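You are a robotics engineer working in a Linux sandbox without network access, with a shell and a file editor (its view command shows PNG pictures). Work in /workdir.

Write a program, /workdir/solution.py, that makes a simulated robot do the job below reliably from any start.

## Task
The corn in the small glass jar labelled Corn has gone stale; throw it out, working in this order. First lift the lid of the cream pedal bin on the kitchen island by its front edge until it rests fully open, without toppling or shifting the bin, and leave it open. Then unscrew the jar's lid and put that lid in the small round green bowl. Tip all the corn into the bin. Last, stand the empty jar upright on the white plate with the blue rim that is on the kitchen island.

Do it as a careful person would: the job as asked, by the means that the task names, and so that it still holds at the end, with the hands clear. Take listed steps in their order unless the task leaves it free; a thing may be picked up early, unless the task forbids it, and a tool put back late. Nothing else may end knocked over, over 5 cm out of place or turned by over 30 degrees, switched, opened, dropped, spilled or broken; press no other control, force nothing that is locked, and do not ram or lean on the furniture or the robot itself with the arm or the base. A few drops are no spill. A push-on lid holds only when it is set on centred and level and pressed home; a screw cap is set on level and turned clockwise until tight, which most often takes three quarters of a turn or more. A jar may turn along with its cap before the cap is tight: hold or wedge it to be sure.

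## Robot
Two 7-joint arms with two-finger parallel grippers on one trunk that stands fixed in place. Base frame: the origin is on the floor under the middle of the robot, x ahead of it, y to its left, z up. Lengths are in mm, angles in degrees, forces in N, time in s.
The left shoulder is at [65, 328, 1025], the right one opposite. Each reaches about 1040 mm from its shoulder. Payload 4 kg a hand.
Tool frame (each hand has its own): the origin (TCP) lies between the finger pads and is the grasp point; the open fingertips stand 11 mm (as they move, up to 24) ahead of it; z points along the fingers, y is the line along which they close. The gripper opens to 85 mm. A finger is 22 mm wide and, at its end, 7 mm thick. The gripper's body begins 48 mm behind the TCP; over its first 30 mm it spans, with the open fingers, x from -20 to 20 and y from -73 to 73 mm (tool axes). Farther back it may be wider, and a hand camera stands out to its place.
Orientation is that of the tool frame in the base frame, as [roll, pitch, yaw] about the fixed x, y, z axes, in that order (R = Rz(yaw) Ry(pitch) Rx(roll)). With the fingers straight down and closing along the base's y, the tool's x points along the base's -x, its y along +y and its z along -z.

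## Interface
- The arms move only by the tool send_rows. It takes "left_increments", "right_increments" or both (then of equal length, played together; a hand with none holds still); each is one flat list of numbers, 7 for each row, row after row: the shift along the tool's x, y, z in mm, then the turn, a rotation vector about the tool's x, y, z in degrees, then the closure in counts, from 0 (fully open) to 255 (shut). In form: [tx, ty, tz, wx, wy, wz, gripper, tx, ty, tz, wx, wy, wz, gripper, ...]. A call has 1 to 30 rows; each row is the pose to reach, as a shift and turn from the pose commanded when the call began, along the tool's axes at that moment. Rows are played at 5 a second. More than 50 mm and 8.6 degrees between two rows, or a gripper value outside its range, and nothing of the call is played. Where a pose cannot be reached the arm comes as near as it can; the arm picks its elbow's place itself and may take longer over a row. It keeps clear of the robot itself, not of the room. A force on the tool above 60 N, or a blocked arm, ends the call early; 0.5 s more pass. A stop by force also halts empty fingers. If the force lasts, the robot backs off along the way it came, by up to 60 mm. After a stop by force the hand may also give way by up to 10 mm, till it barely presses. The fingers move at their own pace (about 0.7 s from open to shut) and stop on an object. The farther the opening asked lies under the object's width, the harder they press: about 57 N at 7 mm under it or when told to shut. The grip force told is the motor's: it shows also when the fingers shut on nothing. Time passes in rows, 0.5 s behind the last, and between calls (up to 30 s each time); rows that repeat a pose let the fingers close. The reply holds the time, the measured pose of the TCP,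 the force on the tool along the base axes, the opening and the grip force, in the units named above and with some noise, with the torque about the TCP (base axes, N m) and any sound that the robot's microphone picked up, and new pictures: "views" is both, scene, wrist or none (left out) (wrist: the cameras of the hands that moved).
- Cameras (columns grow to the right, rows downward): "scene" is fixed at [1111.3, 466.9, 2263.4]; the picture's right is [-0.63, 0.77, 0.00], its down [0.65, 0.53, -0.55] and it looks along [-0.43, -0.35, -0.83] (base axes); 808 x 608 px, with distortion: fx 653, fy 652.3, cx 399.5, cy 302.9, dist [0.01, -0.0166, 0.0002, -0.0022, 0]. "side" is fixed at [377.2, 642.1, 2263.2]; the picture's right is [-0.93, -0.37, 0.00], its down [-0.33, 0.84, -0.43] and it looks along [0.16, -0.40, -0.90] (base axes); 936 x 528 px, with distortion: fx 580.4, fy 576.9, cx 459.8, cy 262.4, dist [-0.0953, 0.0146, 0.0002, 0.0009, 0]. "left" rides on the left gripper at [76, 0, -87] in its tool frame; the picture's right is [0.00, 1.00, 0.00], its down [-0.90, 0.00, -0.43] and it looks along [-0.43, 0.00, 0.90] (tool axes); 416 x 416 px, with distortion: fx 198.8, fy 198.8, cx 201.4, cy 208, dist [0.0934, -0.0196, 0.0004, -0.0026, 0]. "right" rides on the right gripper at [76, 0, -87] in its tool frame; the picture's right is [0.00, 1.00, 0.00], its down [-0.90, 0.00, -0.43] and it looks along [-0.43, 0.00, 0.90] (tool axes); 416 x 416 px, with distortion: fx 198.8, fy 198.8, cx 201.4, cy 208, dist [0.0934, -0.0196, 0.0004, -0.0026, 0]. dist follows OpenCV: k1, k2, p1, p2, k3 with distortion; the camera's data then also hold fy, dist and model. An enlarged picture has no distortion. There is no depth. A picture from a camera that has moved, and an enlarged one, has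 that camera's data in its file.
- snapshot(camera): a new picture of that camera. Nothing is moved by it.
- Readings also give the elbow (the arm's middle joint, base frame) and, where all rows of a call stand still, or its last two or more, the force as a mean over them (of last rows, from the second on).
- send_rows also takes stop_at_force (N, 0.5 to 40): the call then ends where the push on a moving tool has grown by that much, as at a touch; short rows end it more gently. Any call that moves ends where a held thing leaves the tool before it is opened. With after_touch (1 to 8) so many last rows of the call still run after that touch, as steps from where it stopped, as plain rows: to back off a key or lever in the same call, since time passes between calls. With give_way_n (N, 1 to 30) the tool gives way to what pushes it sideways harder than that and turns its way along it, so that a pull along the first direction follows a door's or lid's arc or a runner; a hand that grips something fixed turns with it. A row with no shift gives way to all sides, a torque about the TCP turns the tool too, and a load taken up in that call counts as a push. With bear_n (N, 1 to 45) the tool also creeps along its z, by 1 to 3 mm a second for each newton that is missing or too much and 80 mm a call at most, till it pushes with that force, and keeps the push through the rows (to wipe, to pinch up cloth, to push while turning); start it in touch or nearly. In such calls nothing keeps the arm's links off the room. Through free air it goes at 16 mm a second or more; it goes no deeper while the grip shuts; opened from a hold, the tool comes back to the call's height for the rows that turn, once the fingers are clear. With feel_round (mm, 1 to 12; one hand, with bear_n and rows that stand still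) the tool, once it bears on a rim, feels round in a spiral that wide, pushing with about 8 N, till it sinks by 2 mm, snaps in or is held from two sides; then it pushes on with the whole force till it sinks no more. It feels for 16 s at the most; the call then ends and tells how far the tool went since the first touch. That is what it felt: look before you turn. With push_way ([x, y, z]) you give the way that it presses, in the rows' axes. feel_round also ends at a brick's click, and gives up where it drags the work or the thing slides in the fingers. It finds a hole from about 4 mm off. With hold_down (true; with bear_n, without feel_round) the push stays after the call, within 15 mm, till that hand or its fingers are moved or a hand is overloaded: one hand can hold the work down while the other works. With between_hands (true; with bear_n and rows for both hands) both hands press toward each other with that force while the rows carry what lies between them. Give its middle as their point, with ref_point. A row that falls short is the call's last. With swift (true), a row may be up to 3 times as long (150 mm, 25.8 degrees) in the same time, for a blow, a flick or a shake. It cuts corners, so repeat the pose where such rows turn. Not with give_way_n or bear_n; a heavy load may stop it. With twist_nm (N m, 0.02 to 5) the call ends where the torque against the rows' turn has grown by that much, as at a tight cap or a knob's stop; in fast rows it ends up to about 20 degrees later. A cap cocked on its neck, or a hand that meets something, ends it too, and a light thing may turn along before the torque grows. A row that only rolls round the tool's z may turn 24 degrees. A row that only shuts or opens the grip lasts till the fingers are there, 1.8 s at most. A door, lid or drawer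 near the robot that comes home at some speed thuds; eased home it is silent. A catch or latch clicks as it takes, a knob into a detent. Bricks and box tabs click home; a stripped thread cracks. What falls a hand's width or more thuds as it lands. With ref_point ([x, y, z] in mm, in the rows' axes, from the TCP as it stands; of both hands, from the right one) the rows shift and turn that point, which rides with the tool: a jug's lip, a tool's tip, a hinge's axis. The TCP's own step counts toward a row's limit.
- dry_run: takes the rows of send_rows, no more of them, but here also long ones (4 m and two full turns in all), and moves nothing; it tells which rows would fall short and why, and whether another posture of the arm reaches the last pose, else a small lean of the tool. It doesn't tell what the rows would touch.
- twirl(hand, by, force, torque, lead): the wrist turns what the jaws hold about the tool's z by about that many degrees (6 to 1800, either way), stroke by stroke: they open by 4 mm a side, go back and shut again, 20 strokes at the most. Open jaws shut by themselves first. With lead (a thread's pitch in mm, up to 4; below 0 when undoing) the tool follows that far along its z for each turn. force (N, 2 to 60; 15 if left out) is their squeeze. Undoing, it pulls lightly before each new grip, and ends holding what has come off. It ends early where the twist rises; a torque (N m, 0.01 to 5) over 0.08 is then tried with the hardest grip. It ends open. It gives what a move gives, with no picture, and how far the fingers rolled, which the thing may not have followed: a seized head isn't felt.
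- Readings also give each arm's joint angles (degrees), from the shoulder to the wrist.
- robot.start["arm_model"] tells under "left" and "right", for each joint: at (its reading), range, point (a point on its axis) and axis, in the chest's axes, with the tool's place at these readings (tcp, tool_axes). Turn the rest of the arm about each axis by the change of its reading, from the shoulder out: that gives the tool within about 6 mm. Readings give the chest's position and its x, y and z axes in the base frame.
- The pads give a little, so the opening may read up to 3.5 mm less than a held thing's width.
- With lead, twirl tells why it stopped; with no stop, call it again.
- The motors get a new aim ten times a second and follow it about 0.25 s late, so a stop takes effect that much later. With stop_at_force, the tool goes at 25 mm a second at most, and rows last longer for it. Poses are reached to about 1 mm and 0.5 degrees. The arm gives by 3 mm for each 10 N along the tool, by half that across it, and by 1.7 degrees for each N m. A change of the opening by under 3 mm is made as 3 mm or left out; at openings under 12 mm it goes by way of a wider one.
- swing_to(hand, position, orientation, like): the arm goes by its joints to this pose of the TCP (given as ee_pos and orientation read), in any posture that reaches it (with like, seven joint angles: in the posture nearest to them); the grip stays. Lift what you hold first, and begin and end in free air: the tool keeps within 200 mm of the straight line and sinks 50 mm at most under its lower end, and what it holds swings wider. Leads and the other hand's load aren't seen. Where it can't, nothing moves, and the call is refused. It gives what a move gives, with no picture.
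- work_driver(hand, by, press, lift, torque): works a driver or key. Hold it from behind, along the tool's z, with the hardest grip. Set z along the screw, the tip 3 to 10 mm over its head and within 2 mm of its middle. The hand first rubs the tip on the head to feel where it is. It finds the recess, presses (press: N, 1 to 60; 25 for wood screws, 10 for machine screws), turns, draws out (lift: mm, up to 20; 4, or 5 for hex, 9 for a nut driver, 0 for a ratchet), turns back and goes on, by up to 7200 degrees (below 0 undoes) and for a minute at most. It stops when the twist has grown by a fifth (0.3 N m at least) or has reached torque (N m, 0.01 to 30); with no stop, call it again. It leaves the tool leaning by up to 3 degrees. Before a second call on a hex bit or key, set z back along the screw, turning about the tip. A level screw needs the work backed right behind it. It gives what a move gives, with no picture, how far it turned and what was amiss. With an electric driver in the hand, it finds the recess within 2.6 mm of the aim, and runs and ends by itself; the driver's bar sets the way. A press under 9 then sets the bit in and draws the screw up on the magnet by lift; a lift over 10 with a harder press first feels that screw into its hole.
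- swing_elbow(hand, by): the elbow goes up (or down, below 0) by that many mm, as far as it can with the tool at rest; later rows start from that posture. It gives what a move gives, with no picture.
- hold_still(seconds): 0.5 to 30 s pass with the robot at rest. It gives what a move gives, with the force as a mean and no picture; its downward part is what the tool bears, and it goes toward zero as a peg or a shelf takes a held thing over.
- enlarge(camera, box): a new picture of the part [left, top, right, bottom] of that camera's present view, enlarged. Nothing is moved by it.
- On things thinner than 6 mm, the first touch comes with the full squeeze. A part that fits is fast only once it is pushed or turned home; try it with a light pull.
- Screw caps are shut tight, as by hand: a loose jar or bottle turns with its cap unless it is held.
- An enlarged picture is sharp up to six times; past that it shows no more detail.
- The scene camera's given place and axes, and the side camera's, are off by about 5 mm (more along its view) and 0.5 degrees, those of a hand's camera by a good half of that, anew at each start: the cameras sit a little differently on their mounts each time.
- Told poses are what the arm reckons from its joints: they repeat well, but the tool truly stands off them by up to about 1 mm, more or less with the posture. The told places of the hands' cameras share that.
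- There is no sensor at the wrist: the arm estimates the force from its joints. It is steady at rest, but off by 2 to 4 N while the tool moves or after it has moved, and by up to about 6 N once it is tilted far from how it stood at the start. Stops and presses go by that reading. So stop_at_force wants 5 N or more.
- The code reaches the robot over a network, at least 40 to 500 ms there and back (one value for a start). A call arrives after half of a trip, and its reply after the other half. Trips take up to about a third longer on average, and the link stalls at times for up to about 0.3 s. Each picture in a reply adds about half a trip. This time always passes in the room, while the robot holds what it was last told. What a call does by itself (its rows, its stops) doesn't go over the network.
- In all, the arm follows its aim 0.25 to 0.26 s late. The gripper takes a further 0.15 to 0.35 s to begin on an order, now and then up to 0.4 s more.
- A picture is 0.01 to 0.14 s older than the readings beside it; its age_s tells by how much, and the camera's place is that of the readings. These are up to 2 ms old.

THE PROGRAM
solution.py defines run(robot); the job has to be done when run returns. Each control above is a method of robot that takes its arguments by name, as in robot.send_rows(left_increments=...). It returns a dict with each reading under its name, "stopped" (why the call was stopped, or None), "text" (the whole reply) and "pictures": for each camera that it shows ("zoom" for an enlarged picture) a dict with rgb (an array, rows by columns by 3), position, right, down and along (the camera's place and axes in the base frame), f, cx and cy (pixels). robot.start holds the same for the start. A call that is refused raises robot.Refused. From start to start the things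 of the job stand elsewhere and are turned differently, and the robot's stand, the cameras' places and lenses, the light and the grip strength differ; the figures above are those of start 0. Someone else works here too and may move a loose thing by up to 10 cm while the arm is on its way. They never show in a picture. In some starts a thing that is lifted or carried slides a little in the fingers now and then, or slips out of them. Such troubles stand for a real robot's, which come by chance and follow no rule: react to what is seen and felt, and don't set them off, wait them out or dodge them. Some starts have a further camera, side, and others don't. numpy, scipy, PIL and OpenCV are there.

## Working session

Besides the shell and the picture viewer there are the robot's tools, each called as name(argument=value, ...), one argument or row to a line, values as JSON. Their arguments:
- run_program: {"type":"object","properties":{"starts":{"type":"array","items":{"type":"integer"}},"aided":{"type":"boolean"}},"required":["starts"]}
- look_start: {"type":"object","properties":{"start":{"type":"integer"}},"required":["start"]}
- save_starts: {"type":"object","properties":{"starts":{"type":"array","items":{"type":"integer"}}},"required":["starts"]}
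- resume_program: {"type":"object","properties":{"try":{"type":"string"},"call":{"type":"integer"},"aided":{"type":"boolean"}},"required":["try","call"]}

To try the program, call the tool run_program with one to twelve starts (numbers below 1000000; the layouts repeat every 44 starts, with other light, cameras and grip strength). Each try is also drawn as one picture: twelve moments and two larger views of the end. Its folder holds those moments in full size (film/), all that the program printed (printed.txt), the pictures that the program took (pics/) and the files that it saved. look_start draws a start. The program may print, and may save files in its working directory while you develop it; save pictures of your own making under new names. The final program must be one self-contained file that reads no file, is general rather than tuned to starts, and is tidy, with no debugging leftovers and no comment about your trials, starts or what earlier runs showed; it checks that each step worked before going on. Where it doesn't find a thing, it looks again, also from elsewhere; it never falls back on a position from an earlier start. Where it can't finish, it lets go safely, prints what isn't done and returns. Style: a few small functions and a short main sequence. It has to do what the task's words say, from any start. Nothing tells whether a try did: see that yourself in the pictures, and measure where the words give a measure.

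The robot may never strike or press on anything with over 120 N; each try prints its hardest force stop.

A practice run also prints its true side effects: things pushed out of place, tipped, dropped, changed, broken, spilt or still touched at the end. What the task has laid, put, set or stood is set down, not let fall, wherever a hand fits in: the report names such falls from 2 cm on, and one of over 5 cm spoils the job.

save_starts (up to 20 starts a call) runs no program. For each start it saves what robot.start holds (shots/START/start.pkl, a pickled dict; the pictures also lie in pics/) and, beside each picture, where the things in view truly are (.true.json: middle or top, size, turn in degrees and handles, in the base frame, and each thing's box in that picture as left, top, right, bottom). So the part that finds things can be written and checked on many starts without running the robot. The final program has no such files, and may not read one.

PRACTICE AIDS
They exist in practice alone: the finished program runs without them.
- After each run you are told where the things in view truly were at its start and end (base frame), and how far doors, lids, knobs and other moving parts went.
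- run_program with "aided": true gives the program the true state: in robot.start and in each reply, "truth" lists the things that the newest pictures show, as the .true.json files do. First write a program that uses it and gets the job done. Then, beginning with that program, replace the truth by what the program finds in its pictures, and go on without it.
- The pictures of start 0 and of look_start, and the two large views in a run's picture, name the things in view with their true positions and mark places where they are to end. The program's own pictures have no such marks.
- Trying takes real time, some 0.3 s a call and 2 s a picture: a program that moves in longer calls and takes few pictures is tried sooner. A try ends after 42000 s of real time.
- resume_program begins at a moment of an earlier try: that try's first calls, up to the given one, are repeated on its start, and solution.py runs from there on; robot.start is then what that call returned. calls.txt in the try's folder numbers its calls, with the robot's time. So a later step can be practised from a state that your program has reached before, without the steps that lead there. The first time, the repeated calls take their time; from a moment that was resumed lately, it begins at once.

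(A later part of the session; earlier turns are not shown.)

```bash
cd /workdir && ls && cat main.py
```

```text
common.py
dev.py
dev.txt
ex1.py
ex2.py
ex3.py
ex4.py
ex5.py
ex6.py
ex_base.py
inhand.py
k2.py
k3.py
kin.py
lg.py
lib_cam.py
lib_motion.py
lib_see.py
main.py
mp.py
pics
runlib.py
runs
shots
solution.py
start0
summ.py
summ2.py
t1.py
t10.py
t11.py
t12.py
t13.py
t14.py
t2.py
t3.py
t4.py
t5.py
t6.py
t7.py
t8.py
t9.py
v
"""Throws out the corn: opens the pedal bin, unscrews the jar, puts its lid in the bowl, tips the
corn into the bin and stands the jar on the plate.

Millimetres and degrees, in the base frame. A thing's place is the middle of its foot (the bin's has
a fourth number, the heading of its back); a pose is (place, axes). Things are found by laying their
outlines over the pictures. Each finder returns a place and a clarity: 1 or more is a clear sighting.
"""
import warnings

import cv2
import numpy as np
from numpy.linalg import norm
from scipy.spatial.transform import Rotation

UP, FLAT = np.array([0., 0., 1.]), np.array([1., 1., 0.])
SHOULDERS = {'left': np.array([65., 328., 1025.]), 'right': np.array([65., -328., 1025.])}
COUNTER = 940.                               # height of the island's top
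HANDOVER = np.array([380., 330., 1010.])     # where the jar hangs while both hands work on it
JAR_WIDTH, JAR_TOP, JAR_NECK, JAR_WAIST = 76., 121., 99., 62.
LID_WIDTH, LID_HEIGHT = 64.6, 18.
BIN_RADIUS, BIN_HINGE, BIN_TAB = 126., 349., 136.


class Stuck(Exception):
    """A step cannot be finished."""


class Slipped(Stuck):
    """A hand has lost, or has not got, what it should hold."""


# ---------------------------------------------------------------- geometry

def heading(angle):
    return np.array([np.cos(np.radians(angle)), np.sin(np.radians(angle)), 0.])


def azimuth(vector):
    return np.degrees(np.arctan2(vector[1], vector[0]))


def turned(angle, axis=UP):
    return Rotation.from_rotvec(axis * np.radians(angle)).as_matrix()


def tool(head, pitch, roll=0.):
    """Tool axes with the fingers toward head and down by pitch; at roll 0 the camera is on top."""
    z = heading(head) * np.cos(np.radians(pitch)) - UP * np.sin(np.radians(pitch))
    y = heading(head - 90)
    return np.column_stack([np.cross(y, z), y, z]) @ turned(roll)


def at_height(place, z):
    return place[:3] * FLAT + UP * z


def segments(points):
    return np.stack([points[:-1], points[1:]], 1)


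def line(start, end, count):
    return segments(np.linspace(start, end, count + 1))


def ring(radius, z, count=32, middle=0., half=180.):
    angles = np.linspace(middle - half, middle + half, count + 1)
    return segments(np.array([radius * heading(angle) + UP * z for angle in angles]))


def disc(radius, z, count=30):
    return np.array([radius * np.sqrt((k + .5) / count) * heading(137.5 * k) + UP * z for k in range(count)])


def bin_lid_frame(bin_, angle):
    """The hinge of the bin's lid, the direction from it to the tab, and the lid's upper normal."""
    back, angle = heading(bin_[3]), np.radians(angle)
    return (bin_[:3] + BIN_RADIUS * back + BIN_HINGE * UP,
            UP * np.sin(angle) - back * np.cos(angle), UP * np.cos(angle) + back * np.sin(angle))


# ---------------------------------------------------------------- matching shapes to pictures

def blur(image, sigma):
    return cv2.GaussianBlur(np.float32(image), (0, 0), sigma)


def prepared(pic, shift=0.):
    """A picture with its maps of edge direction and colour; shift corrects the camera's place."""
    rgb = np.ascontiguousarray(pic['rgb'], np.uint8)
    lab = blur(cv2.cvtColor(rgb, cv2.COLOR_RGB2LAB), .7)
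    gx, gy = cv2.Sobel(lab, -1, 1, 0) / 8, cv2.Sobel(lab, -1, 0, 1) / 8
    xx, yy, xy = (gx * gx).sum(2), (gy * gy).sum(2), (gx * gy).sum(2)
    edges = 1.4 * np.dstack([yy - xx, -2 * xy]) / (xx + yy + blur(xx + yy, 2.5) + 8)[..., None]
    r, g, b = np.moveaxis(blur(rgb, .8), 2, 0)
    return dict(pic, position=np.asarray(pic['position']) + shift, edges=edges,
                light=lab[..., 0].copy(), blue=(b - r) / (r + g + b + 30),
                yellow=np.float32((r > 1.13 * g) & (g - b > .28 * r) & (r > 45)))


def project(pic, points):
    """The columns and rows at which points show in a picture."""
    axes = np.float32([pic['right'], pic['down'], pic['along']])
    x, y, z = np.moveaxis((np.float32(points) - np.float32(pic['position'])) @ axes.T, -1, 0)
    x, y = x / np.maximum(z, 1), y / np.maximum(z, 1)
    k1, k2, p1, p2, k3 = pic.get('dist', [0] * 5)
    r2 = np.minimum(x * x + y * y, 2.6)
    gain = 1 + r2 * (k1 + r2 * (k2 + r2 * k3)) + 2 * (p1 * y + p2 * x)
    return np.float32([pic['f'] * (x * gain + p2 * r2) + pic['cx'],
                       pic.get('fy', pic['f']) * (y * gain + p1 * r2) + pic['cy']])


def sample(image, pixels):
    return cv2.remap(image, *np.clip(pixels, -9, 9999), cv2.INTER_LINEAR)


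def colour(pic, name, points):
    return sample(pic[name], project(pic, points))


def edge_score(pic, outlines, slack):
    """For each outline (segments in space), how well edges run along it, to within slack."""
    distance = norm(outlines[len(outlines) // 2].mean((0, 1)) - pic['position'])
    start, end = project(pic, outlines[:, :, 0]), project(pic, outlines[:, :, 1])
    edges = sample(blur(pic['edges'], .5 + .5 * slack * pic['f'] / distance), (start + end) / 2)
    du, dv = end - start
    along = edges[..., 0] * (du * du - dv * dv) + edges[..., 1] * 2 * du * dv
    return (along / (du * du + dv * dv + 1e-6)).mean(1)


def grid(middle, span, step):
    axes = [m + step * np.arange(-(s // step), s // step + 1) for m, s in zip(middle, span)]
    return np.float32(np.stack(np.meshgrid(*axes), -1).reshape(-1, len(axes)))


def search(score, guess, span, step, clear):
    """Where score(candidates, slack) is highest within span of guess, and that score in units of clear."""
    step = max(step, max(span) / 80)
    candidates = grid(guess, span, step)
    coarse, peaks = score(candidates, step), []
    for _ in range(3):
        best, fine = candidates[np.argmax(coarse)], step
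        coarse[norm(candidates - best, axis=1) < 3 * step] = -1
        while fine > .4:
            fine /= 2
            near = grid(best, np.minimum(span, 3 * fine), fine)
            scores = score(near, fine)
            best = near[np.argmax(scores)]
        peaks.append((best.astype(float), scores.max() / clear))
    return max(peaks, key=lambda peak: peak[1])


def fit(pic, outline, guess, span, step, clear, weight=lambda places: 1):
    """Where an outline fits best; weight(places) favours the places that have the right colours."""
    def score(places, slack):
        return edge_score(pic, places[:, None, None] + np.float32(outline), slack) * weight(places[:, None])
    return search(score, guess[:3], span, step, clear)


# ---------------------------------------------------------------- finding things

def find_fingers(pic, place, axes):
    """Where a hand camera sees the TCP of its own open gripper."""
    half = np.concatenate([line([-12, 43, -22], [-12, 43, 5], 6), line([-7, 43, 10.6], [8, 43, 10.6], 4),
                           line([10, 44, 10.1], [10, 49, 10.1], 4), line([18.5, 30.5, -48.3], [18.5, 21, -58.5], 4),
                           line([18.5, 12, -53.3], [18.5, 7, -53.3], 2)])
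    return fit(pic, np.concatenate([half, half * [1, -1, 1]]) @ axes.T, place, (10, 10, 12), 1.5, .35)


def find_tab(pic, place, guess):
    """The heading of the bin's back, from the dark tab that breaks the lid's pale skirt, seen from below."""
    outline = np.concatenate([line([-143, -33, 356], [-143, 33, 356], 8)]
                             + [line([-141, y, 353], [-125, y, 353], 4) for y in (-36, 36)])
    patches = [np.array([z * UP - radius * heading(angle) for angle in angles]) for radius, z, angles in
               ((128, 353, range(-12, 13, 3)), (124, 353, (-27, -24, -21, 21, 24, 27)), (122, 325, (-9, 0, 9)))]

    def score(angles, slack):
        def laid(points):
            return np.array([place + points @ turned(angle).T for angle, in angles])
        tab, skirt, wall = (colour(pic, 'light', laid(patch)).mean(1) for patch in patches)
        return edge_score(pic, laid(outline), 2 * slack) * np.clip((skirt - tab) / (.6 * wall + 1), 0, 1)
    return search(score, [guess], [45], 1, .25)


def find_shut_bin(pic, guess, span):
    """From above, by its lid alone; from the side, by its flanks, its dark band and the lid's tab."""
    if pic['position'][2] > COUNTER + BIN_HINGE:
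        place, clarity = fit(pic, ring(BIN_RADIUS, BIN_HINGE + 1, 40), guess, (span, span, 0), 6, .4)
        return np.append(place, azimuth(place - SHOULDERS['right'])), clarity
    place = guess[:3]
    for reach in (span, 12):
        view = (pic['position'] - place) * FLAT
        flanks = [122.4 * heading(azimuth(view) + sign * np.degrees(np.arccos(min(122.4 / norm(view), 1))))
                  for sign in (-1, 1)]
        outline = np.concatenate([ring(122, 337, 14, azimuth(view), 50), ring(124, 345.5, 6, azimuth(view), 50)]
                                 + [line(flank + 215 * UP, flank + 325 * UP, 8) for flank in flanks])
        place, clarity = fit(pic, outline, place, (reach, reach, 0), 5, .45)
    back, tab_clarity = find_tab(pic, place, guess[3])
    return np.append(place, back), min(clarity, tab_clarity)


def bin_lid_outline(bin_, angle):
    hinge, out, normal = bin_lid_frame(bin_, angle)
    return hinge + BIN_RADIUS * out + ring(124, -2, 40) @ np.array([out, np.cross(normal, out), normal])


def bin_lid_angle(pic, bin_):
    """How far the bin's lid stands open; 0 where it is not seen raised."""
    def score(angles, slack):
        return edge_score(pic, np.array([bin_lid_outline(bin_, angle) for angle, in angles]), 2 * slack)
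    angle, clarity = search(score, [60], [40], 1, .3)
    return angle[0] if clarity >= 1 else 0.


def find_open_bin(pic, guess, span):
    place, clarity = fit(pic, bin_lid_outline(guess, 94) - guess[:3], guess, (span, span, 0), 6, .3)
    return np.append(place, guess[3]), clarity


def lid_outline(pic, place, top):
    return np.concatenate([ring(LID_WIDTH / 2, top, 24),
                           ring(LID_WIDTH / 2, top - LID_HEIGHT, 8, azimuth(pic['position'] - place), 65)])


def find_corn_jar(pic, guess, span):
    """The standing jar that has yellow corn at its bottom, under a lid that is not yellow."""
    def corn(places):
        bottom, top = (colour(pic, 'yellow', places + disc(27, z)).mean(1) for z in (23, JAR_TOP))
        return np.minimum(bottom / .3, 1) * (1 - top)
    return fit(pic, lid_outline(pic, guess, JAR_TOP), guess, (span, span, 0), 4, .53, corn)


def find_held_jar(pic, guess):
    return fit(pic, lid_outline(pic, guess, JAR_TOP), guess, (15, 15, 15), 3, .33)


def find_open_jar(pic, guess, span, rise=0):
    """The jar without its lid, by the metal ring round its neck."""
    return fit(pic, np.concatenate([ring(28.5, JAR_NECK + 1), ring(32.5, JAR_NECK)]), guess, (span, span, rise), 3, .33)


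def find_loose_lid(pic, guess, span):
    return fit(pic, ring(LID_WIDTH / 2, LID_HEIGHT + 2), guess, (span, span, 0), 3, .4)


def find_bowl(pic, guess, span):
    def pale(places):
        inside, outside = (colour(pic, 'light', places + ring(radius, 41, 24)[:, 0]) for radius in (60, 78))
        return np.minimum(2 * (inside > outside + 15).mean(1) + .4, 1)
    return fit(pic, ring(67.8, 41, 40), guess, (span, span, 0), 5, .5, pale)


def find_plate(pic, guess, span):
    def blue_rim(places, slack):
        inside, rim, outside = (colour(pic, 'blue', places[:, None] + ring(radius, 16, 40)[:, 0])
                                for radius in (78, 91, 104))
        return np.clip((rim - np.maximum(inside, outside)) / .12, -.3, 1).mean(1)
    return search(blue_rim, guess, (span, span, 0), 4, .4)


def shows_corn(pic, jar):
    return colour(pic, 'yellow', jar + disc(33, 7, 600)[None]).sum() > 3


class Thing:
    """Something on the island: how to find it, and where it was last seen."""

    def __init__(self, name, find):
        self.name, self.find, self.place = name, find, None

    def seek(self, around, span, pictures):
        for pic in pictures:
            place, clarity = self.find(pic, around, span)
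            if clarity >= 1:
                self.place = place
                return
        raise Stuck(f'the {self.name} is not to be seen')


# ---------------------------------------------------------------- the arms

class Arm:
    """One arm with its gripper and its camera, whose mounting is checked against the fingers."""

    def __init__(self, robot, readings, side):
        self.robot, self.readings, self.side = robot, readings, side
        self.shoulder, self.closure, self.holds = SHOULDERS[side], 0, None
        place, axes = self.pose()
        seen, clarity = find_fingers(prepared(robot.start['pictures'][side]), place, axes)
        self.mount_error = axes.T @ (place - seen) * (clarity >= 1)

    def read(self, name):
        return self.readings[f'{self.side}_{name}']

    def pose(self):
        return np.array(self.read('ee_pos')), Rotation.from_euler('xyz', self.read('orientation'), True).as_matrix()

    def bearing(self, place):
        """The heading and the level distance of a place from the shoulder."""
        way = (place[:3] - self.shoulder) * FLAT
        return azimuth(way), norm(way)

    def look(self):
        pic = self.robot.snapshot(camera=self.side)['pictures'][self.side]
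        return prepared(pic, self.pose()[1] @ self.mount_error)

    def views(self, *poses, fixed_first=False):
        """Pictures, taken as they are asked for: from each pose, and from the fixed cameras."""
        fixed = [camera for camera in ('scene', 'side') if camera in self.robot.start['pictures']]
        for source in [*fixed, *poses] if fixed_first else [*poses, *fixed]:
            if isinstance(source, str):
                yield prepared(self.robot.snapshot(camera=source)['pictures'][source])
            else:
                self.move(source)
                yield self.look()

    def check_hold(self, stopped=None):
        if self.holds and (self.read('opening') < 55 or 'left the tool' in (stopped or '')):
            lost, self.holds = self.holds, None
            raise Slipped(f'the {lost} slipped out of the {self.side} hand')

    def call(self, control, may_stop=False, **arguments):
        """Runs a control; True if it stopped early."""
        reply = getattr(self.robot, control)(**arguments)
        self.readings.update(reply)
        self.check_hold(reply['stopped'])
        if reply['stopped'] and not may_stop:
            raise Stuck(f"the {self.side} arm was stopped: {reply['stopped']}")
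        return bool(reply['stopped'])

    def play(self, poses, **options):
        place, axes = self.pose()
        rows = [[*axes.T @ (goal - place), *Rotation.from_matrix(axes.T @ goal_axes).as_rotvec(True), self.closure]
                for goal, goal_axes in poses]
        return self.call('send_rows', **{f'{self.side}_increments': np.ravel(rows).tolist()}, **options)
< truncated lines 379-385 >
....5)) + 1
            poses += [(place + (goal - place) * t, axes @ Rotation.from_rotvec(spin * t).as_matrix())
                      for t in np.arange(1, count + 1) / count]
            place, axes = goal, goal_axes
        options = {'stop_at_force': feel, 'may_stop': True} if feel else {}
        for part in np.array_split(np.arange(len(poses)), (len(poses) + 29) // 30):
            if self.play([poses[i] for i in part], **options):
                return True
            (place, axes), (goal, goal_axes) = self.pose(), poses[part[-1]]
            if norm(place - goal) > 8 or norm(axes - goal_axes) > .1:
                raise Stuck(f'the {self.side} arm cannot reach {goal.round()}')
        return False

    def shift(self, offset, **options):
        place, axes = self.pose()
        return self.move((place + offset, axes), **options)

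    def rise_to(self, z):
        self.shift(UP * max(z - self.pose()[0][2], 0))

    def swing(self, place, axes, like):
        with warnings.catch_warnings(action='ignore'):
            angles = Rotation.from_matrix(axes).as_euler('xyz', True)
        self.call('swing_to', hand=self.side, position=place.tolist(), orientation=angles.tolist(), like=like)

    def open(self, width=85.):
        self.closure, self.holds = round(255 - 3 * width), None
        self.play([self.pose()], may_stop=True)

    def grasp(self, name, width):
        self.open(0)
        if abs(self.read('opening') + 1 - width) > 4:
            raise Slipped(f'the {self.side} hand has no hold on the {name}')
        self.holds = name

    def lower(self, depth):
        """Lowers what the hand holds until it rests."""
        if not self.shift(-depth * UP, step=4, feel=6):
            raise Stuck(f'the {self.holds} has not come to rest')


def close_in(arm, thing, stages, tolerance):
    """Goes through the poses stages(place), the last one gently, and looks at the thing again at each.
    Where it is not as expected, the hand goes back, finds it anew and starts over."""
    count = len(stages(thing.place))
    for _ in range(6):
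        for stage in range(count):
            touched = arm.move(stages(thing.place)[stage], step=20 if stage else 35,
                               feel=7 if stage == count - 1 else None)
            seen, clarity = thing.find(arm.look(), thing.place, 120)
            if touched or clarity < .5 or norm(seen - thing.place) > tolerance:
                break
            thing.place = seen
        else:
            return
        if stage:
            arm.move(*stages(thing.place)[stage - 1::-1], step=20)
        if clarity >= 1:
            thing.place = seen
        else:
            place, axes = stages(thing.place)[0]
            others = [(place + offset, axes) for offset in (0, 30 * UP - 30 * axes[:, 2], 30 * UP + 50 * axes[:, 1])]
            thing.seek(thing.place, 200, arm.views(*others))
    raise Stuck(f'the hand cannot be lined up with the {thing.name}')


class Job:
    """The two arms and the things that they work with."""

    def __init__(self, robot):
        readings = dict(robot.start)
        self.left, self.right = Arm(robot, readings, 'left'), Arm(robot, readings, 'right')
        self.bin, self.jar = Thing('bin', find_shut_bin), Thing('corn jar', find_corn_jar)
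        self.bowl, self.plate = Thing('bowl', find_bowl), Thing('plate', find_plate)


# ---------------------------------------------------------------- the bin

def under_tab(arm, bin_, angle):
    """The pose in which the shut fingertips bear the bin's lid under its tab, open by angle."""
    hinge, out, normal = bin_lid_frame(bin_, angle)
    head = np.clip(arm.bearing(bin_[:3] - BIN_TAB * heading(bin_[3]))[0] + 35, bin_[3] - 45, bin_[3])
    axes = tool(head + angle / 9, -max(angle, 0) / 3.6, 180)
    thickness = 1 + 11 * abs(axes[:, 0] @ normal) + 7 * abs(axes[:, 1] @ normal)
    return hinge + (BIN_RADIUS + BIN_TAB) * out - thickness * normal - 24 * axes[:, 2], axes


def open_bin(job):
    def stages(bin_, angle=0):
        place, axes = under_tab(left, bin_, angle - 3)
        return [(place - gap * axes[:, 2], axes) for gap in (110, 60)]

    left, angle = job.left, 0
    for arm, thing, z in ((left, job.bin, 1480), (job.right, job.plate, 1400)):
        start = arm.pose()
        lookouts = [(at_height(start[0], z), tool(head, 50, 180)) for head in (0, -25, 25)]
        thing.seek(np.array([750., 0., COUNTER]), 550, arm.views(*lookouts, fixed_first=True))
        arm.move((at_height(start[0], 1250), start[1]) if arm is left else start)
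    for _ in range(3):
        if angle == 0:
            close_in(left, job.bin, stages, 6)
        bin_ = job.bin.place
        left.open(0)
        left.move(*stages(bin_, angle)[angle == 0:])
        if not left.move(under_tab(left, bin_, angle - 3), feel=7):
            arc = [a for a in (*np.linspace(0, 88, 24), 90, 92, 93.5, 94.5, 95) if a > angle - 3]
            left.move(*[under_tab(left, bin_, a) for a in arc], step=45)
        left.shift(-150 * left.pose()[1][:, 2])
        left.open()
        left.move((at_height(bin_, 1440) + 264 * heading(bin_[3] + 105), tool(bin_[3] - 35, 20, 180)))
        angle = bin_lid_angle(left.look(), bin_)
        if angle > 91:
            return
    raise Stuck("the bin's lid does not stay fully open")


# ---------------------------------------------------------------- the jar's lid

def over_jar(arm, jar):
    """The poses that lead the fingers round the lid of the standing jar; flatter where it is far."""
    head, distance = arm.bearing(jar)
    axes = tool(head, np.clip(65 - (distance - 650) / 7, 45, 65), 180)
    return [(jar + (JAR_TOP - 2) * UP - gap * axes[:, 2], axes) for gap in (120, 60, 0)]


def hand_over(job):
    """The left hand fetches the jar by its lid; the right one takes it round the glass. Returns its place."""
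    left, right = job.left, job.right
    close_in(left, job.jar, lambda jar: over_jar(left, jar), 6)
    left.grasp('jar', LID_WIDTH)
    left.shift(135 * UP, step=20)
    axes = left.pose()[1]
    axes = turned(-15 - azimuth(axes[:, 2])) @ axes
    left.move(*[(HANDOVER + (JAR_TOP - 2 + rise) * UP, axes) for rise in (65, 0)], step=25)
    jar, clarity = find_held_jar(left.look(), HANDOVER)
    if clarity < 1:
        raise Stuck('the jar does not hang right in the left hand')
    axes = right.pose()[1]
    right.move((jar + JAR_WAIST * UP - 70 * axes[:, 2], axes))
    right.move((jar + JAR_WAIST * UP, axes), feel=12)
    left.check_hold()
    right.grasp('jar', JAR_WIDTH)
    left.open()
    left.shift(50 * UP)
    return jar


def take_jar(job):
    """Finds the jar and the bowl, and gets the jar into the right hand. Returns its place."""
    left, right, y = job.left, job.right, job.bin.place[1]
    lookouts = [(np.array([x, y + beside, z]), tool(head, 70, 180))
                for x, beside, z, head in ((400, 330, 1230, 10), (470, 380, 1230, 10), (370, 250, 1260, 0))]
    waiting = (HANDOVER + JAR_WAIST * UP - 200 * heading(75), tool(75, 0))
    job.bowl.seek(np.array([500, y + 200, COUNTER]), 300, left.views(*lookouts))
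    right.swing(*waiting, like=[30, 41, -20, 131, 15, -67, 17])
    job.jar.seek(np.array([600, y + 350, COUNTER]), 300, left.views(*lookouts))
    for _ in range(8):
        try:
            return hand_over(job)
        except Slipped:
            right.open()
            right.move(waiting)
            if not left.holds:
                left.open()
                left.rise_to(1170)
                job.jar.seek(at_height(left.pose()[0], COUNTER), 250, left.views(left.pose(), *lookouts))
            else:
                raise
    raise Stuck('the jar cannot be held')


def unscrew(job):
    left, right, jar = job.left, job.right, take_jar(job)
    for force in (40, 60, 60, 60, 60):
        left.move((jar + (JAR_TOP + 47) * UP, tool(-10, 90, 180)))
        right.check_hold()
        seen = [place for place, clarity in (find_held_jar(arm.look(), jar) for arm in (left, right)) if clarity >= 1]
        if not seen:
            return
        jar = np.mean(seen, 0)
        left.move((jar + (JAR_TOP + 2.5) * UP, left.pose()[1]), feel=10)
        left.call('twirl', True, hand='left', by=-720, force=force, torque=3, lead=-3)
        try:
            left.grasp('lid', LID_WIDTH)
            if not left.shift(45 * UP, feel=12):
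                return
        except Slipped:
            pass
        left.open()
        left.rise_to(jar[2] + JAR_TOP + 47)
    raise Stuck('the lid does not come off')


def clear_jar_away(job):
    """Takes the jar, upright, out from under the left hand and up to the bin's rim."""
    (place, axes), head = job.right.pose(), job.right.bearing(job.bin.place)[0]
    place = place - 170 * axes[:, 2]
    job.right.move((place, axes), (at_height(place, 1400), axes),
                   (at_height(job.bin.place, 1420) - 150 * heading(head), tool(head, 0)), step=30)


def from_above(arm, place, heights):
    """Poses over a place with the fingers down; the first leans outward where the place is far."""
    head, distance = arm.bearing(place)
    leans = [np.clip((distance - 540) / 5, 0, 25)] + [0] * len(heights)
    return [(place + z * UP, turned(lean, heading(head - 90)) @ tool(120, 90)) for z, lean in zip(heights, leans)]


def lid_to_bowl(job):
    left, bowl, lid = job.left, job.bowl, Thing("jar's lid", find_loose_lid)
    clear_jar_away(job)
    place, axes = left.pose()
    turn = (120 - azimuth(axes[:, 0]) + 180) % 360 - 180
    if abs(left.read('joint angles')[6] - turn) > 160:
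        turn -= 360 * np.sign(turn)
    left.move(*[(place, turned(turn * share) @ axes) for share in (.25, .5, .75, 1)])
    for _ in range(6):
        try:
            if left.holds:
                close_in(left, bowl, lambda place: from_above(left, place, (200, 85, 45)), 10)
                left.lower(35)
                left.open(74)
            left.rise_to(COUNTER + 150)
            left.open()
            here = at_height(left.pose()[0], COUNTER)
            lookouts = [from_above(left, place, [z])[0] for place, z in ((here, 150), (here, 230), (bowl.place, 200))]
            lid.seek(here, 200, left.views(*lookouts))
            bowl.seek(bowl.place, 130, left.views(left.pose(), *lookouts[::-1]))
            if norm(lid.place - bowl.place) < 35:
                left.rise_to(1150)
                left.move((np.array([330., 450., 1150.]), tool(120, 90)))
                return
            close_in(left, lid, lambda place: from_above(left, place, (150, 70, LID_HEIGHT + 3)), 6)
            left.grasp('lid', LID_WIDTH)
            left.rise_to(COUNTER + 150)
        except Slipped:
            left.open(74)
    raise Stuck('the lid does not stay in the bowl')


# ---------------------------------------------------------------- the corn and the plate

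def held_jar(arm):
    """The place of the open jar that the hand holds upright."""
    guess = arm.pose()[0] - (JAR_WAIST + 4) * UP
    seen, clarity = find_open_jar(arm.look(), guess, 15, 18)
    return seen if clarity >= 1 else guess


def pour(job):
    def tipped(roll):
        axes = tool(right.bearing(job.bin.place)[0], 0, -roll)
        return at_height(job.bin.place, 1385) - 10 * heading(job.bin.place[3]) - 58 * axes[:, 0] * FLAT, axes

    right, job.bin.find = job.right, find_open_bin
    place, axes = right.pose()
    job.bin.seek(job.bin.place, 130, right.views((place, axes), (place + 40 * UP, axes)))
    right.move(tipped(0), step=30)
    job.bin.seek(job.bin.place, 130, right.views(tipped(0), (place, axes)))
    for _ in range(3):
        right.move(*map(tipped, [*range(0, 70, 7), *np.arange(70, 140, 3.5), *range(140, 181, 5)]))
        right.move(*map(tipped, np.linspace(173, 0, 25)))
        if not shows_corn(right.look(), held_jar(right)):
            return
    raise Stuck('some corn stays in the jar')


def from_the_side(arm, place, steps):
    axes = tool(arm.bearing(place)[0], 0)
    return [(place - gap * axes[:, 2] + z * UP, axes) for gap, z in steps]


def back_off(arm):
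    place, axes = arm.pose()
    arm.open()
    arm.move((place - 70 * axes[:, 2] + 10 * UP, axes), (place - 150 * axes[:, 2] + 100 * UP, axes), step=15)


def stand_on_plate(job):
    right, plate, jar = job.right, job.plate, Thing('empty jar', find_open_jar)
    right.move(*from_the_side(right, plate.place, [(120, 445)]), step=30)
    for _ in range(6):
        try:
            place, axes = right.pose()
            ahead, _, up = (held_jar(right) - place) @ np.column_stack([axes[:, 2], axes[:, 1], UP])
            steps = [(gap + ahead, z - up) for gap, z in ((200, 70), (100, 45), (0, 40))]
            close_in(right, plate, lambda place: from_the_side(right, place, steps), 15)
            right.lower(55)
        except Slipped:
            pass
        here = at_height(right.pose()[0], COUNTER + 4)
        back_off(right)
        place, axes = right.pose()
        lookouts = [(place + offset, axes) for offset in (0, -30 * UP, 40 * axes[:, 1])]
        jar.seek(here, 100, right.views(*lookouts))
        plate.seek(plate.place, 130, right.views(right.pose(), *lookouts))
        if norm((jar.place - plate.place) * FLAT) < 25:
            return
        close_in(right, jar, lambda place: from_the_side(right, place, [(gap, JAR_WAIST + 4) for gap in (150, 70, 0)]), 6)
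        right.grasp('jar', JAR_WIDTH)
        right.shift(45 * UP)
    raise Stuck('the jar does not stand in the middle of the plate')


def let_go(job):
    """Sets down what is still held: from the left hand where the jar stood, from the right on the plate."""
    left, right = job.left, job.right
    if right.holds and norm(right.pose()[0] - HANDOVER) < 150:
        if not left.holds:
            left.open()
        left.rise_to(1180)
        clear_jar_away(job)
    if left.holds:
        left.rise_to(1190)
        place, axes = left.pose()
        left.move((at_height(job.jar.place, place[2]) if left.holds == 'jar' else at_height(job.bowl.place, 1100), axes))
        left.lower(left.pose()[0][2] - COUNTER)
        left.open(74)
        left.rise_to(1140)
    if right.holds:
        steps = [(120, 445), (200, 135), (0, 110)]
        right.move(*from_the_side(right, job.plate.place, steps[right.pose()[0][2] < 1200:]), step=30)
        right.lower(70)
        back_off(right)


STEPS = [(open_bin, 'opening the bin'), (unscrew, 'unscrewing the jar'), (lid_to_bowl, 'putting its lid in the bowl'),
         (pour, 'tipping the corn into the bin'), (stand_on_plate, 'standing the jar on the plate')]


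def run(robot):
    job = Job(robot)
    for number, (step, _) in enumerate(STEPS):
        try:
            step(job)
        except (Stuck, robot.Refused) as trouble:
            print(f"Not done: {', '.join(text for _, text in STEPS[number:])} ({trouble}).")
            try:
                let_go(job)
            except (Stuck, robot.Refused) as trouble:
                print(f'What is held could not be set down ({trouble}).')
            return
```

```bash
cd /workdir && cat dev.py summ2.py; ls runs; python3 summ2.py runs/016_*
```

```text
# ======================= development wrapper =======================
import json as _json, sys as _sys, time as _time
_LOG = []; _TXT = open('dev.txt', 'w'); _T = {}
def _say(*a): print(*a, file=_TXT, flush=True)
def _stack():
    f, out = _sys._getframe(2), []
    while f and f.f_code.co_name != 'run':
        out.append(f.f_code.co_name); f = f.f_back
    return [n for n in out[::-1] if n not in ('call', 'play', '_run', 'inner', '<genexpr>', '<listcomp>')]
class _Proxy:
    def __init__(s, robot): s._r = robot; s.start = robot.start; s.Refused = robot.Refused; s._note(robot.start); s.n = 0
    def _note(s, r):
        T = r.get('truth') or []
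        for t in (T['things'] if isinstance(T, dict) else T): _T[t['name']] = t
    def __getattr__(s, name):
        def inner(**k):
            r = getattr(s._r, name)(**k); s._note(r); s.n += 1
            st = _stack()
            _LOG.append(dict(tag=st[0] if st else '', stack=st, name=name, t=r.get('clock'), truth=r.get('truth'), stopped=r['stopped'],
                             **{k: v for k, v in r.items() if k.startswith(('left_', 'right_'))},
                             pics={c: p['position'].tolist() for c, p in r['pictures'].items()}))
            ex = [l for l in r['text'].split('\n') if not l.startswith(('left_', 'right_', 'chest', 'clock'))]
            odd = [l for l in ex if 'reach' in l or 'sound' in l.lower() or 'heard' in l or name == 'twirl']
            if name != 'snapshot':
                h = k.get('hand') or ('left' if 'left_increments' in k else 'right')
                _say(s.n, '/'.join(st), r.get('clock'), h[0], r[h + '_ee_pos'], 'op', r[h + '_opening'], 'q', [round(q) for q in r[h + '_joint angles']], (r['stopped'] or '')[:60], *odd)
            return r
        return inner
def _watch(fn, thing):
    def inner(pic, *a):
        t0 = _time.process_time()
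        res = fn(pic, *a); t = _T.get(thing); err = ''
        out, sc = res if isinstance(res, tuple) else (res, '')
        if t and 'foot_top_z' in t and np.ndim(out):
            true = np.array([*t['centre'][:2], t['foot_top_z'][0], t['yaw'] + 90])
            err = (out - true[:len(out)]).round(1)
        if t and 'now' in t: err = t['now']
        _say('     SEE', fn.__name__, 'cam', np.round(pic['position']).astype(int), '->', np.round(np.float64(out), 1), 'err', err, 'score', f'[{sc and round(float(sc), 2)}]', f'{_time.process_time() - t0:.2f}s')
        return res
    return inner
for _n, _t in dict(find_fingers='', find_shut_bin='pedal bin', bin_lid_angle='pedal bin lid', find_open_bin='pedal bin',
                   find_corn_jar='corn storage jar', find_held_jar='corn storage jar', find_open_jar='corn storage jar', find_bowl='enamel bowl', find_plate='plate',
                   shows_corn='', find_loose_lid='').items():
    if _n in globals(): globals()[_n] = _watch(globals()[_n], _t)
_run = run
def run(robot):
    try: _run(_Proxy(robot))
    finally: _json.dump(_LOG, open('log.json', 'w'))
import sys,re,glob,collections,numpy as np
R=collections.defaultdict(list)
for d in sys.argv[1:]:
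    step=''
    for l in open(d+'/dev.txt'):
        if 'SEE' in l:
            m=re.match(r'\s+SEE (\w+) cam \[(.*?)\] -> (.*) err (.*) score \[(.*)\]',l); n,cam,out,err,sc=m.groups()
            z=int(cam.split()[2]); key=n+' '+step[:4]+(' fixed' if z>1700 else ' z%d'%(round(z/50)*50))
            if n in('find_fingers','shows_corn','bin_lid_angle'): key=n
            e=np.array(err.strip('[] ').split(),float) if '[' in err else None
            R[key].append((d.split('start')[-1],out,e,float(sc) if sc else None))
        else:
            step=l.split()[1].split('/')[0]
            txt=l.split(']',2)[-1].strip()
            if txt and not re.search('come off its thread',txt) and not ('lower' in l and 'force on the tool' in txt): print(d[5:],re.sub(r'q \[.*?\]','',l)[:190].strip())
for k,v in sorted(R.items()):
    E=[e for _,_,e,_ in v if e is not None]; S=[(s,st) for st,*_,s in v if s is not None]
    print(f'{k:26s} n={len(v)}','|e|',np.abs(E).max(0).round(0).astype(int) if E else '','min',min(S) if S else '', sorted(set(o for _,o,*_ in v)) if k in('shows_corn','bin_lid_angle') else '')
004_start0
005_start0
005_start22
006_start1
007_start1
008_start1
009_start1
010_start1
011_start2
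011_start22
011_start3
011_start6
012_start10
012_start15
012_start22
012_start4
012_start5
012_start7
012_start8
012_start9
013_start0
013_start22
014_start0
014_start22
014_start31
015_start11
015_start23
015_start26
015_start34
015_start39
015_start41
016_start23
016_start33
016_start34
bin_lid_angle              n=3 |e|  min  ['93.5', '93.8', '94.5']
find_bowl lid_ z1050       n=2 |e| [2 2 0] min (1.17, '33') 
find_bowl lid_ z1100       n=4 |e| [2 2 0] min (0.76, '34') 
find_bowl lid_ z1150       n=1 |e| [2 0 0] min (1.74, '23') 
find_bowl lid_ z1200       n=3 |e| [2 2 0] min (1.27, '23') 
find_bowl lid_ z1250       n=2 |e| [1 1 0] min (1.18, '33') 
find_bowl unsc z1300       n=3 |e| [5 3 0] min (1.75, '34') 
find_corn_jar unsc z1100   n=3 |e| [4 2 0] min (0.79, '23') 
find_corn_jar unsc z1150   n=3 |e| [4 2 0] min (1.01, '33') 
find_corn_jar unsc z1200   n=4 |e| [4 2 0] min (1.23, '33') 
find_corn_jar unsc z1300   n=4 |e| [7 2 0] min (0.89, '33') 
find_fingers               n=6 |e|  min (1.44, '23') 
find_held_jar unsc z1150   n=5 |e| [3 1 3] min (1.32, '33') 
find_held_jar unsc z1200   n=1 |e| [0 2 1] min (1.38, '34') 
find_held_jar unsc z1250   n=3 |e| [3 0 1] min (1.64, '23') 
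find_loose_lid lid_ z1150  n=1 |e|  min (1.65, '23') 
find_loose_lid lid_ z1200  n=2 |e|  min (1.37, '33') 
find_open_bin pour z1450   n=3 |e| [4 7 0 2] min (1.61, '34') 
find_open_bin pour z1500   n=3 |e| [4 3 0 2] min (1.62, '33') 
find_open_jar pour z1450   n=3 |e| [1 1 3] min (1.53, '33') 
find_open_jar stan z1200   n=3 |e| [4 1 0] min (1.33, '34') 
find_open_jar stan z1450   n=3 |e| [1 1 2] min (1.56, '33') 
find_plate open fixed      n=3 |e| [6 8 0] min (2.37, '33') 
find_plate stan z1100      n=4 |e| [6 5 0] min (0.56, '23') 
find_plate stan z1150      n=5 |e| [4 3 0] min (1.08, '33') 
find_plate stan z1200      n=3 |e| [4 2 0] min (1.92, '33') 
find_shut_bin  fixed       n=3 |e| [20  5  0 15] min (1.54, '34') 
find_shut_bin open z1200   n=9 |e| [2 2 0 2] min (1.42, '23') 
shows_corn                 n=3 |e|  min  ['0.0']
```

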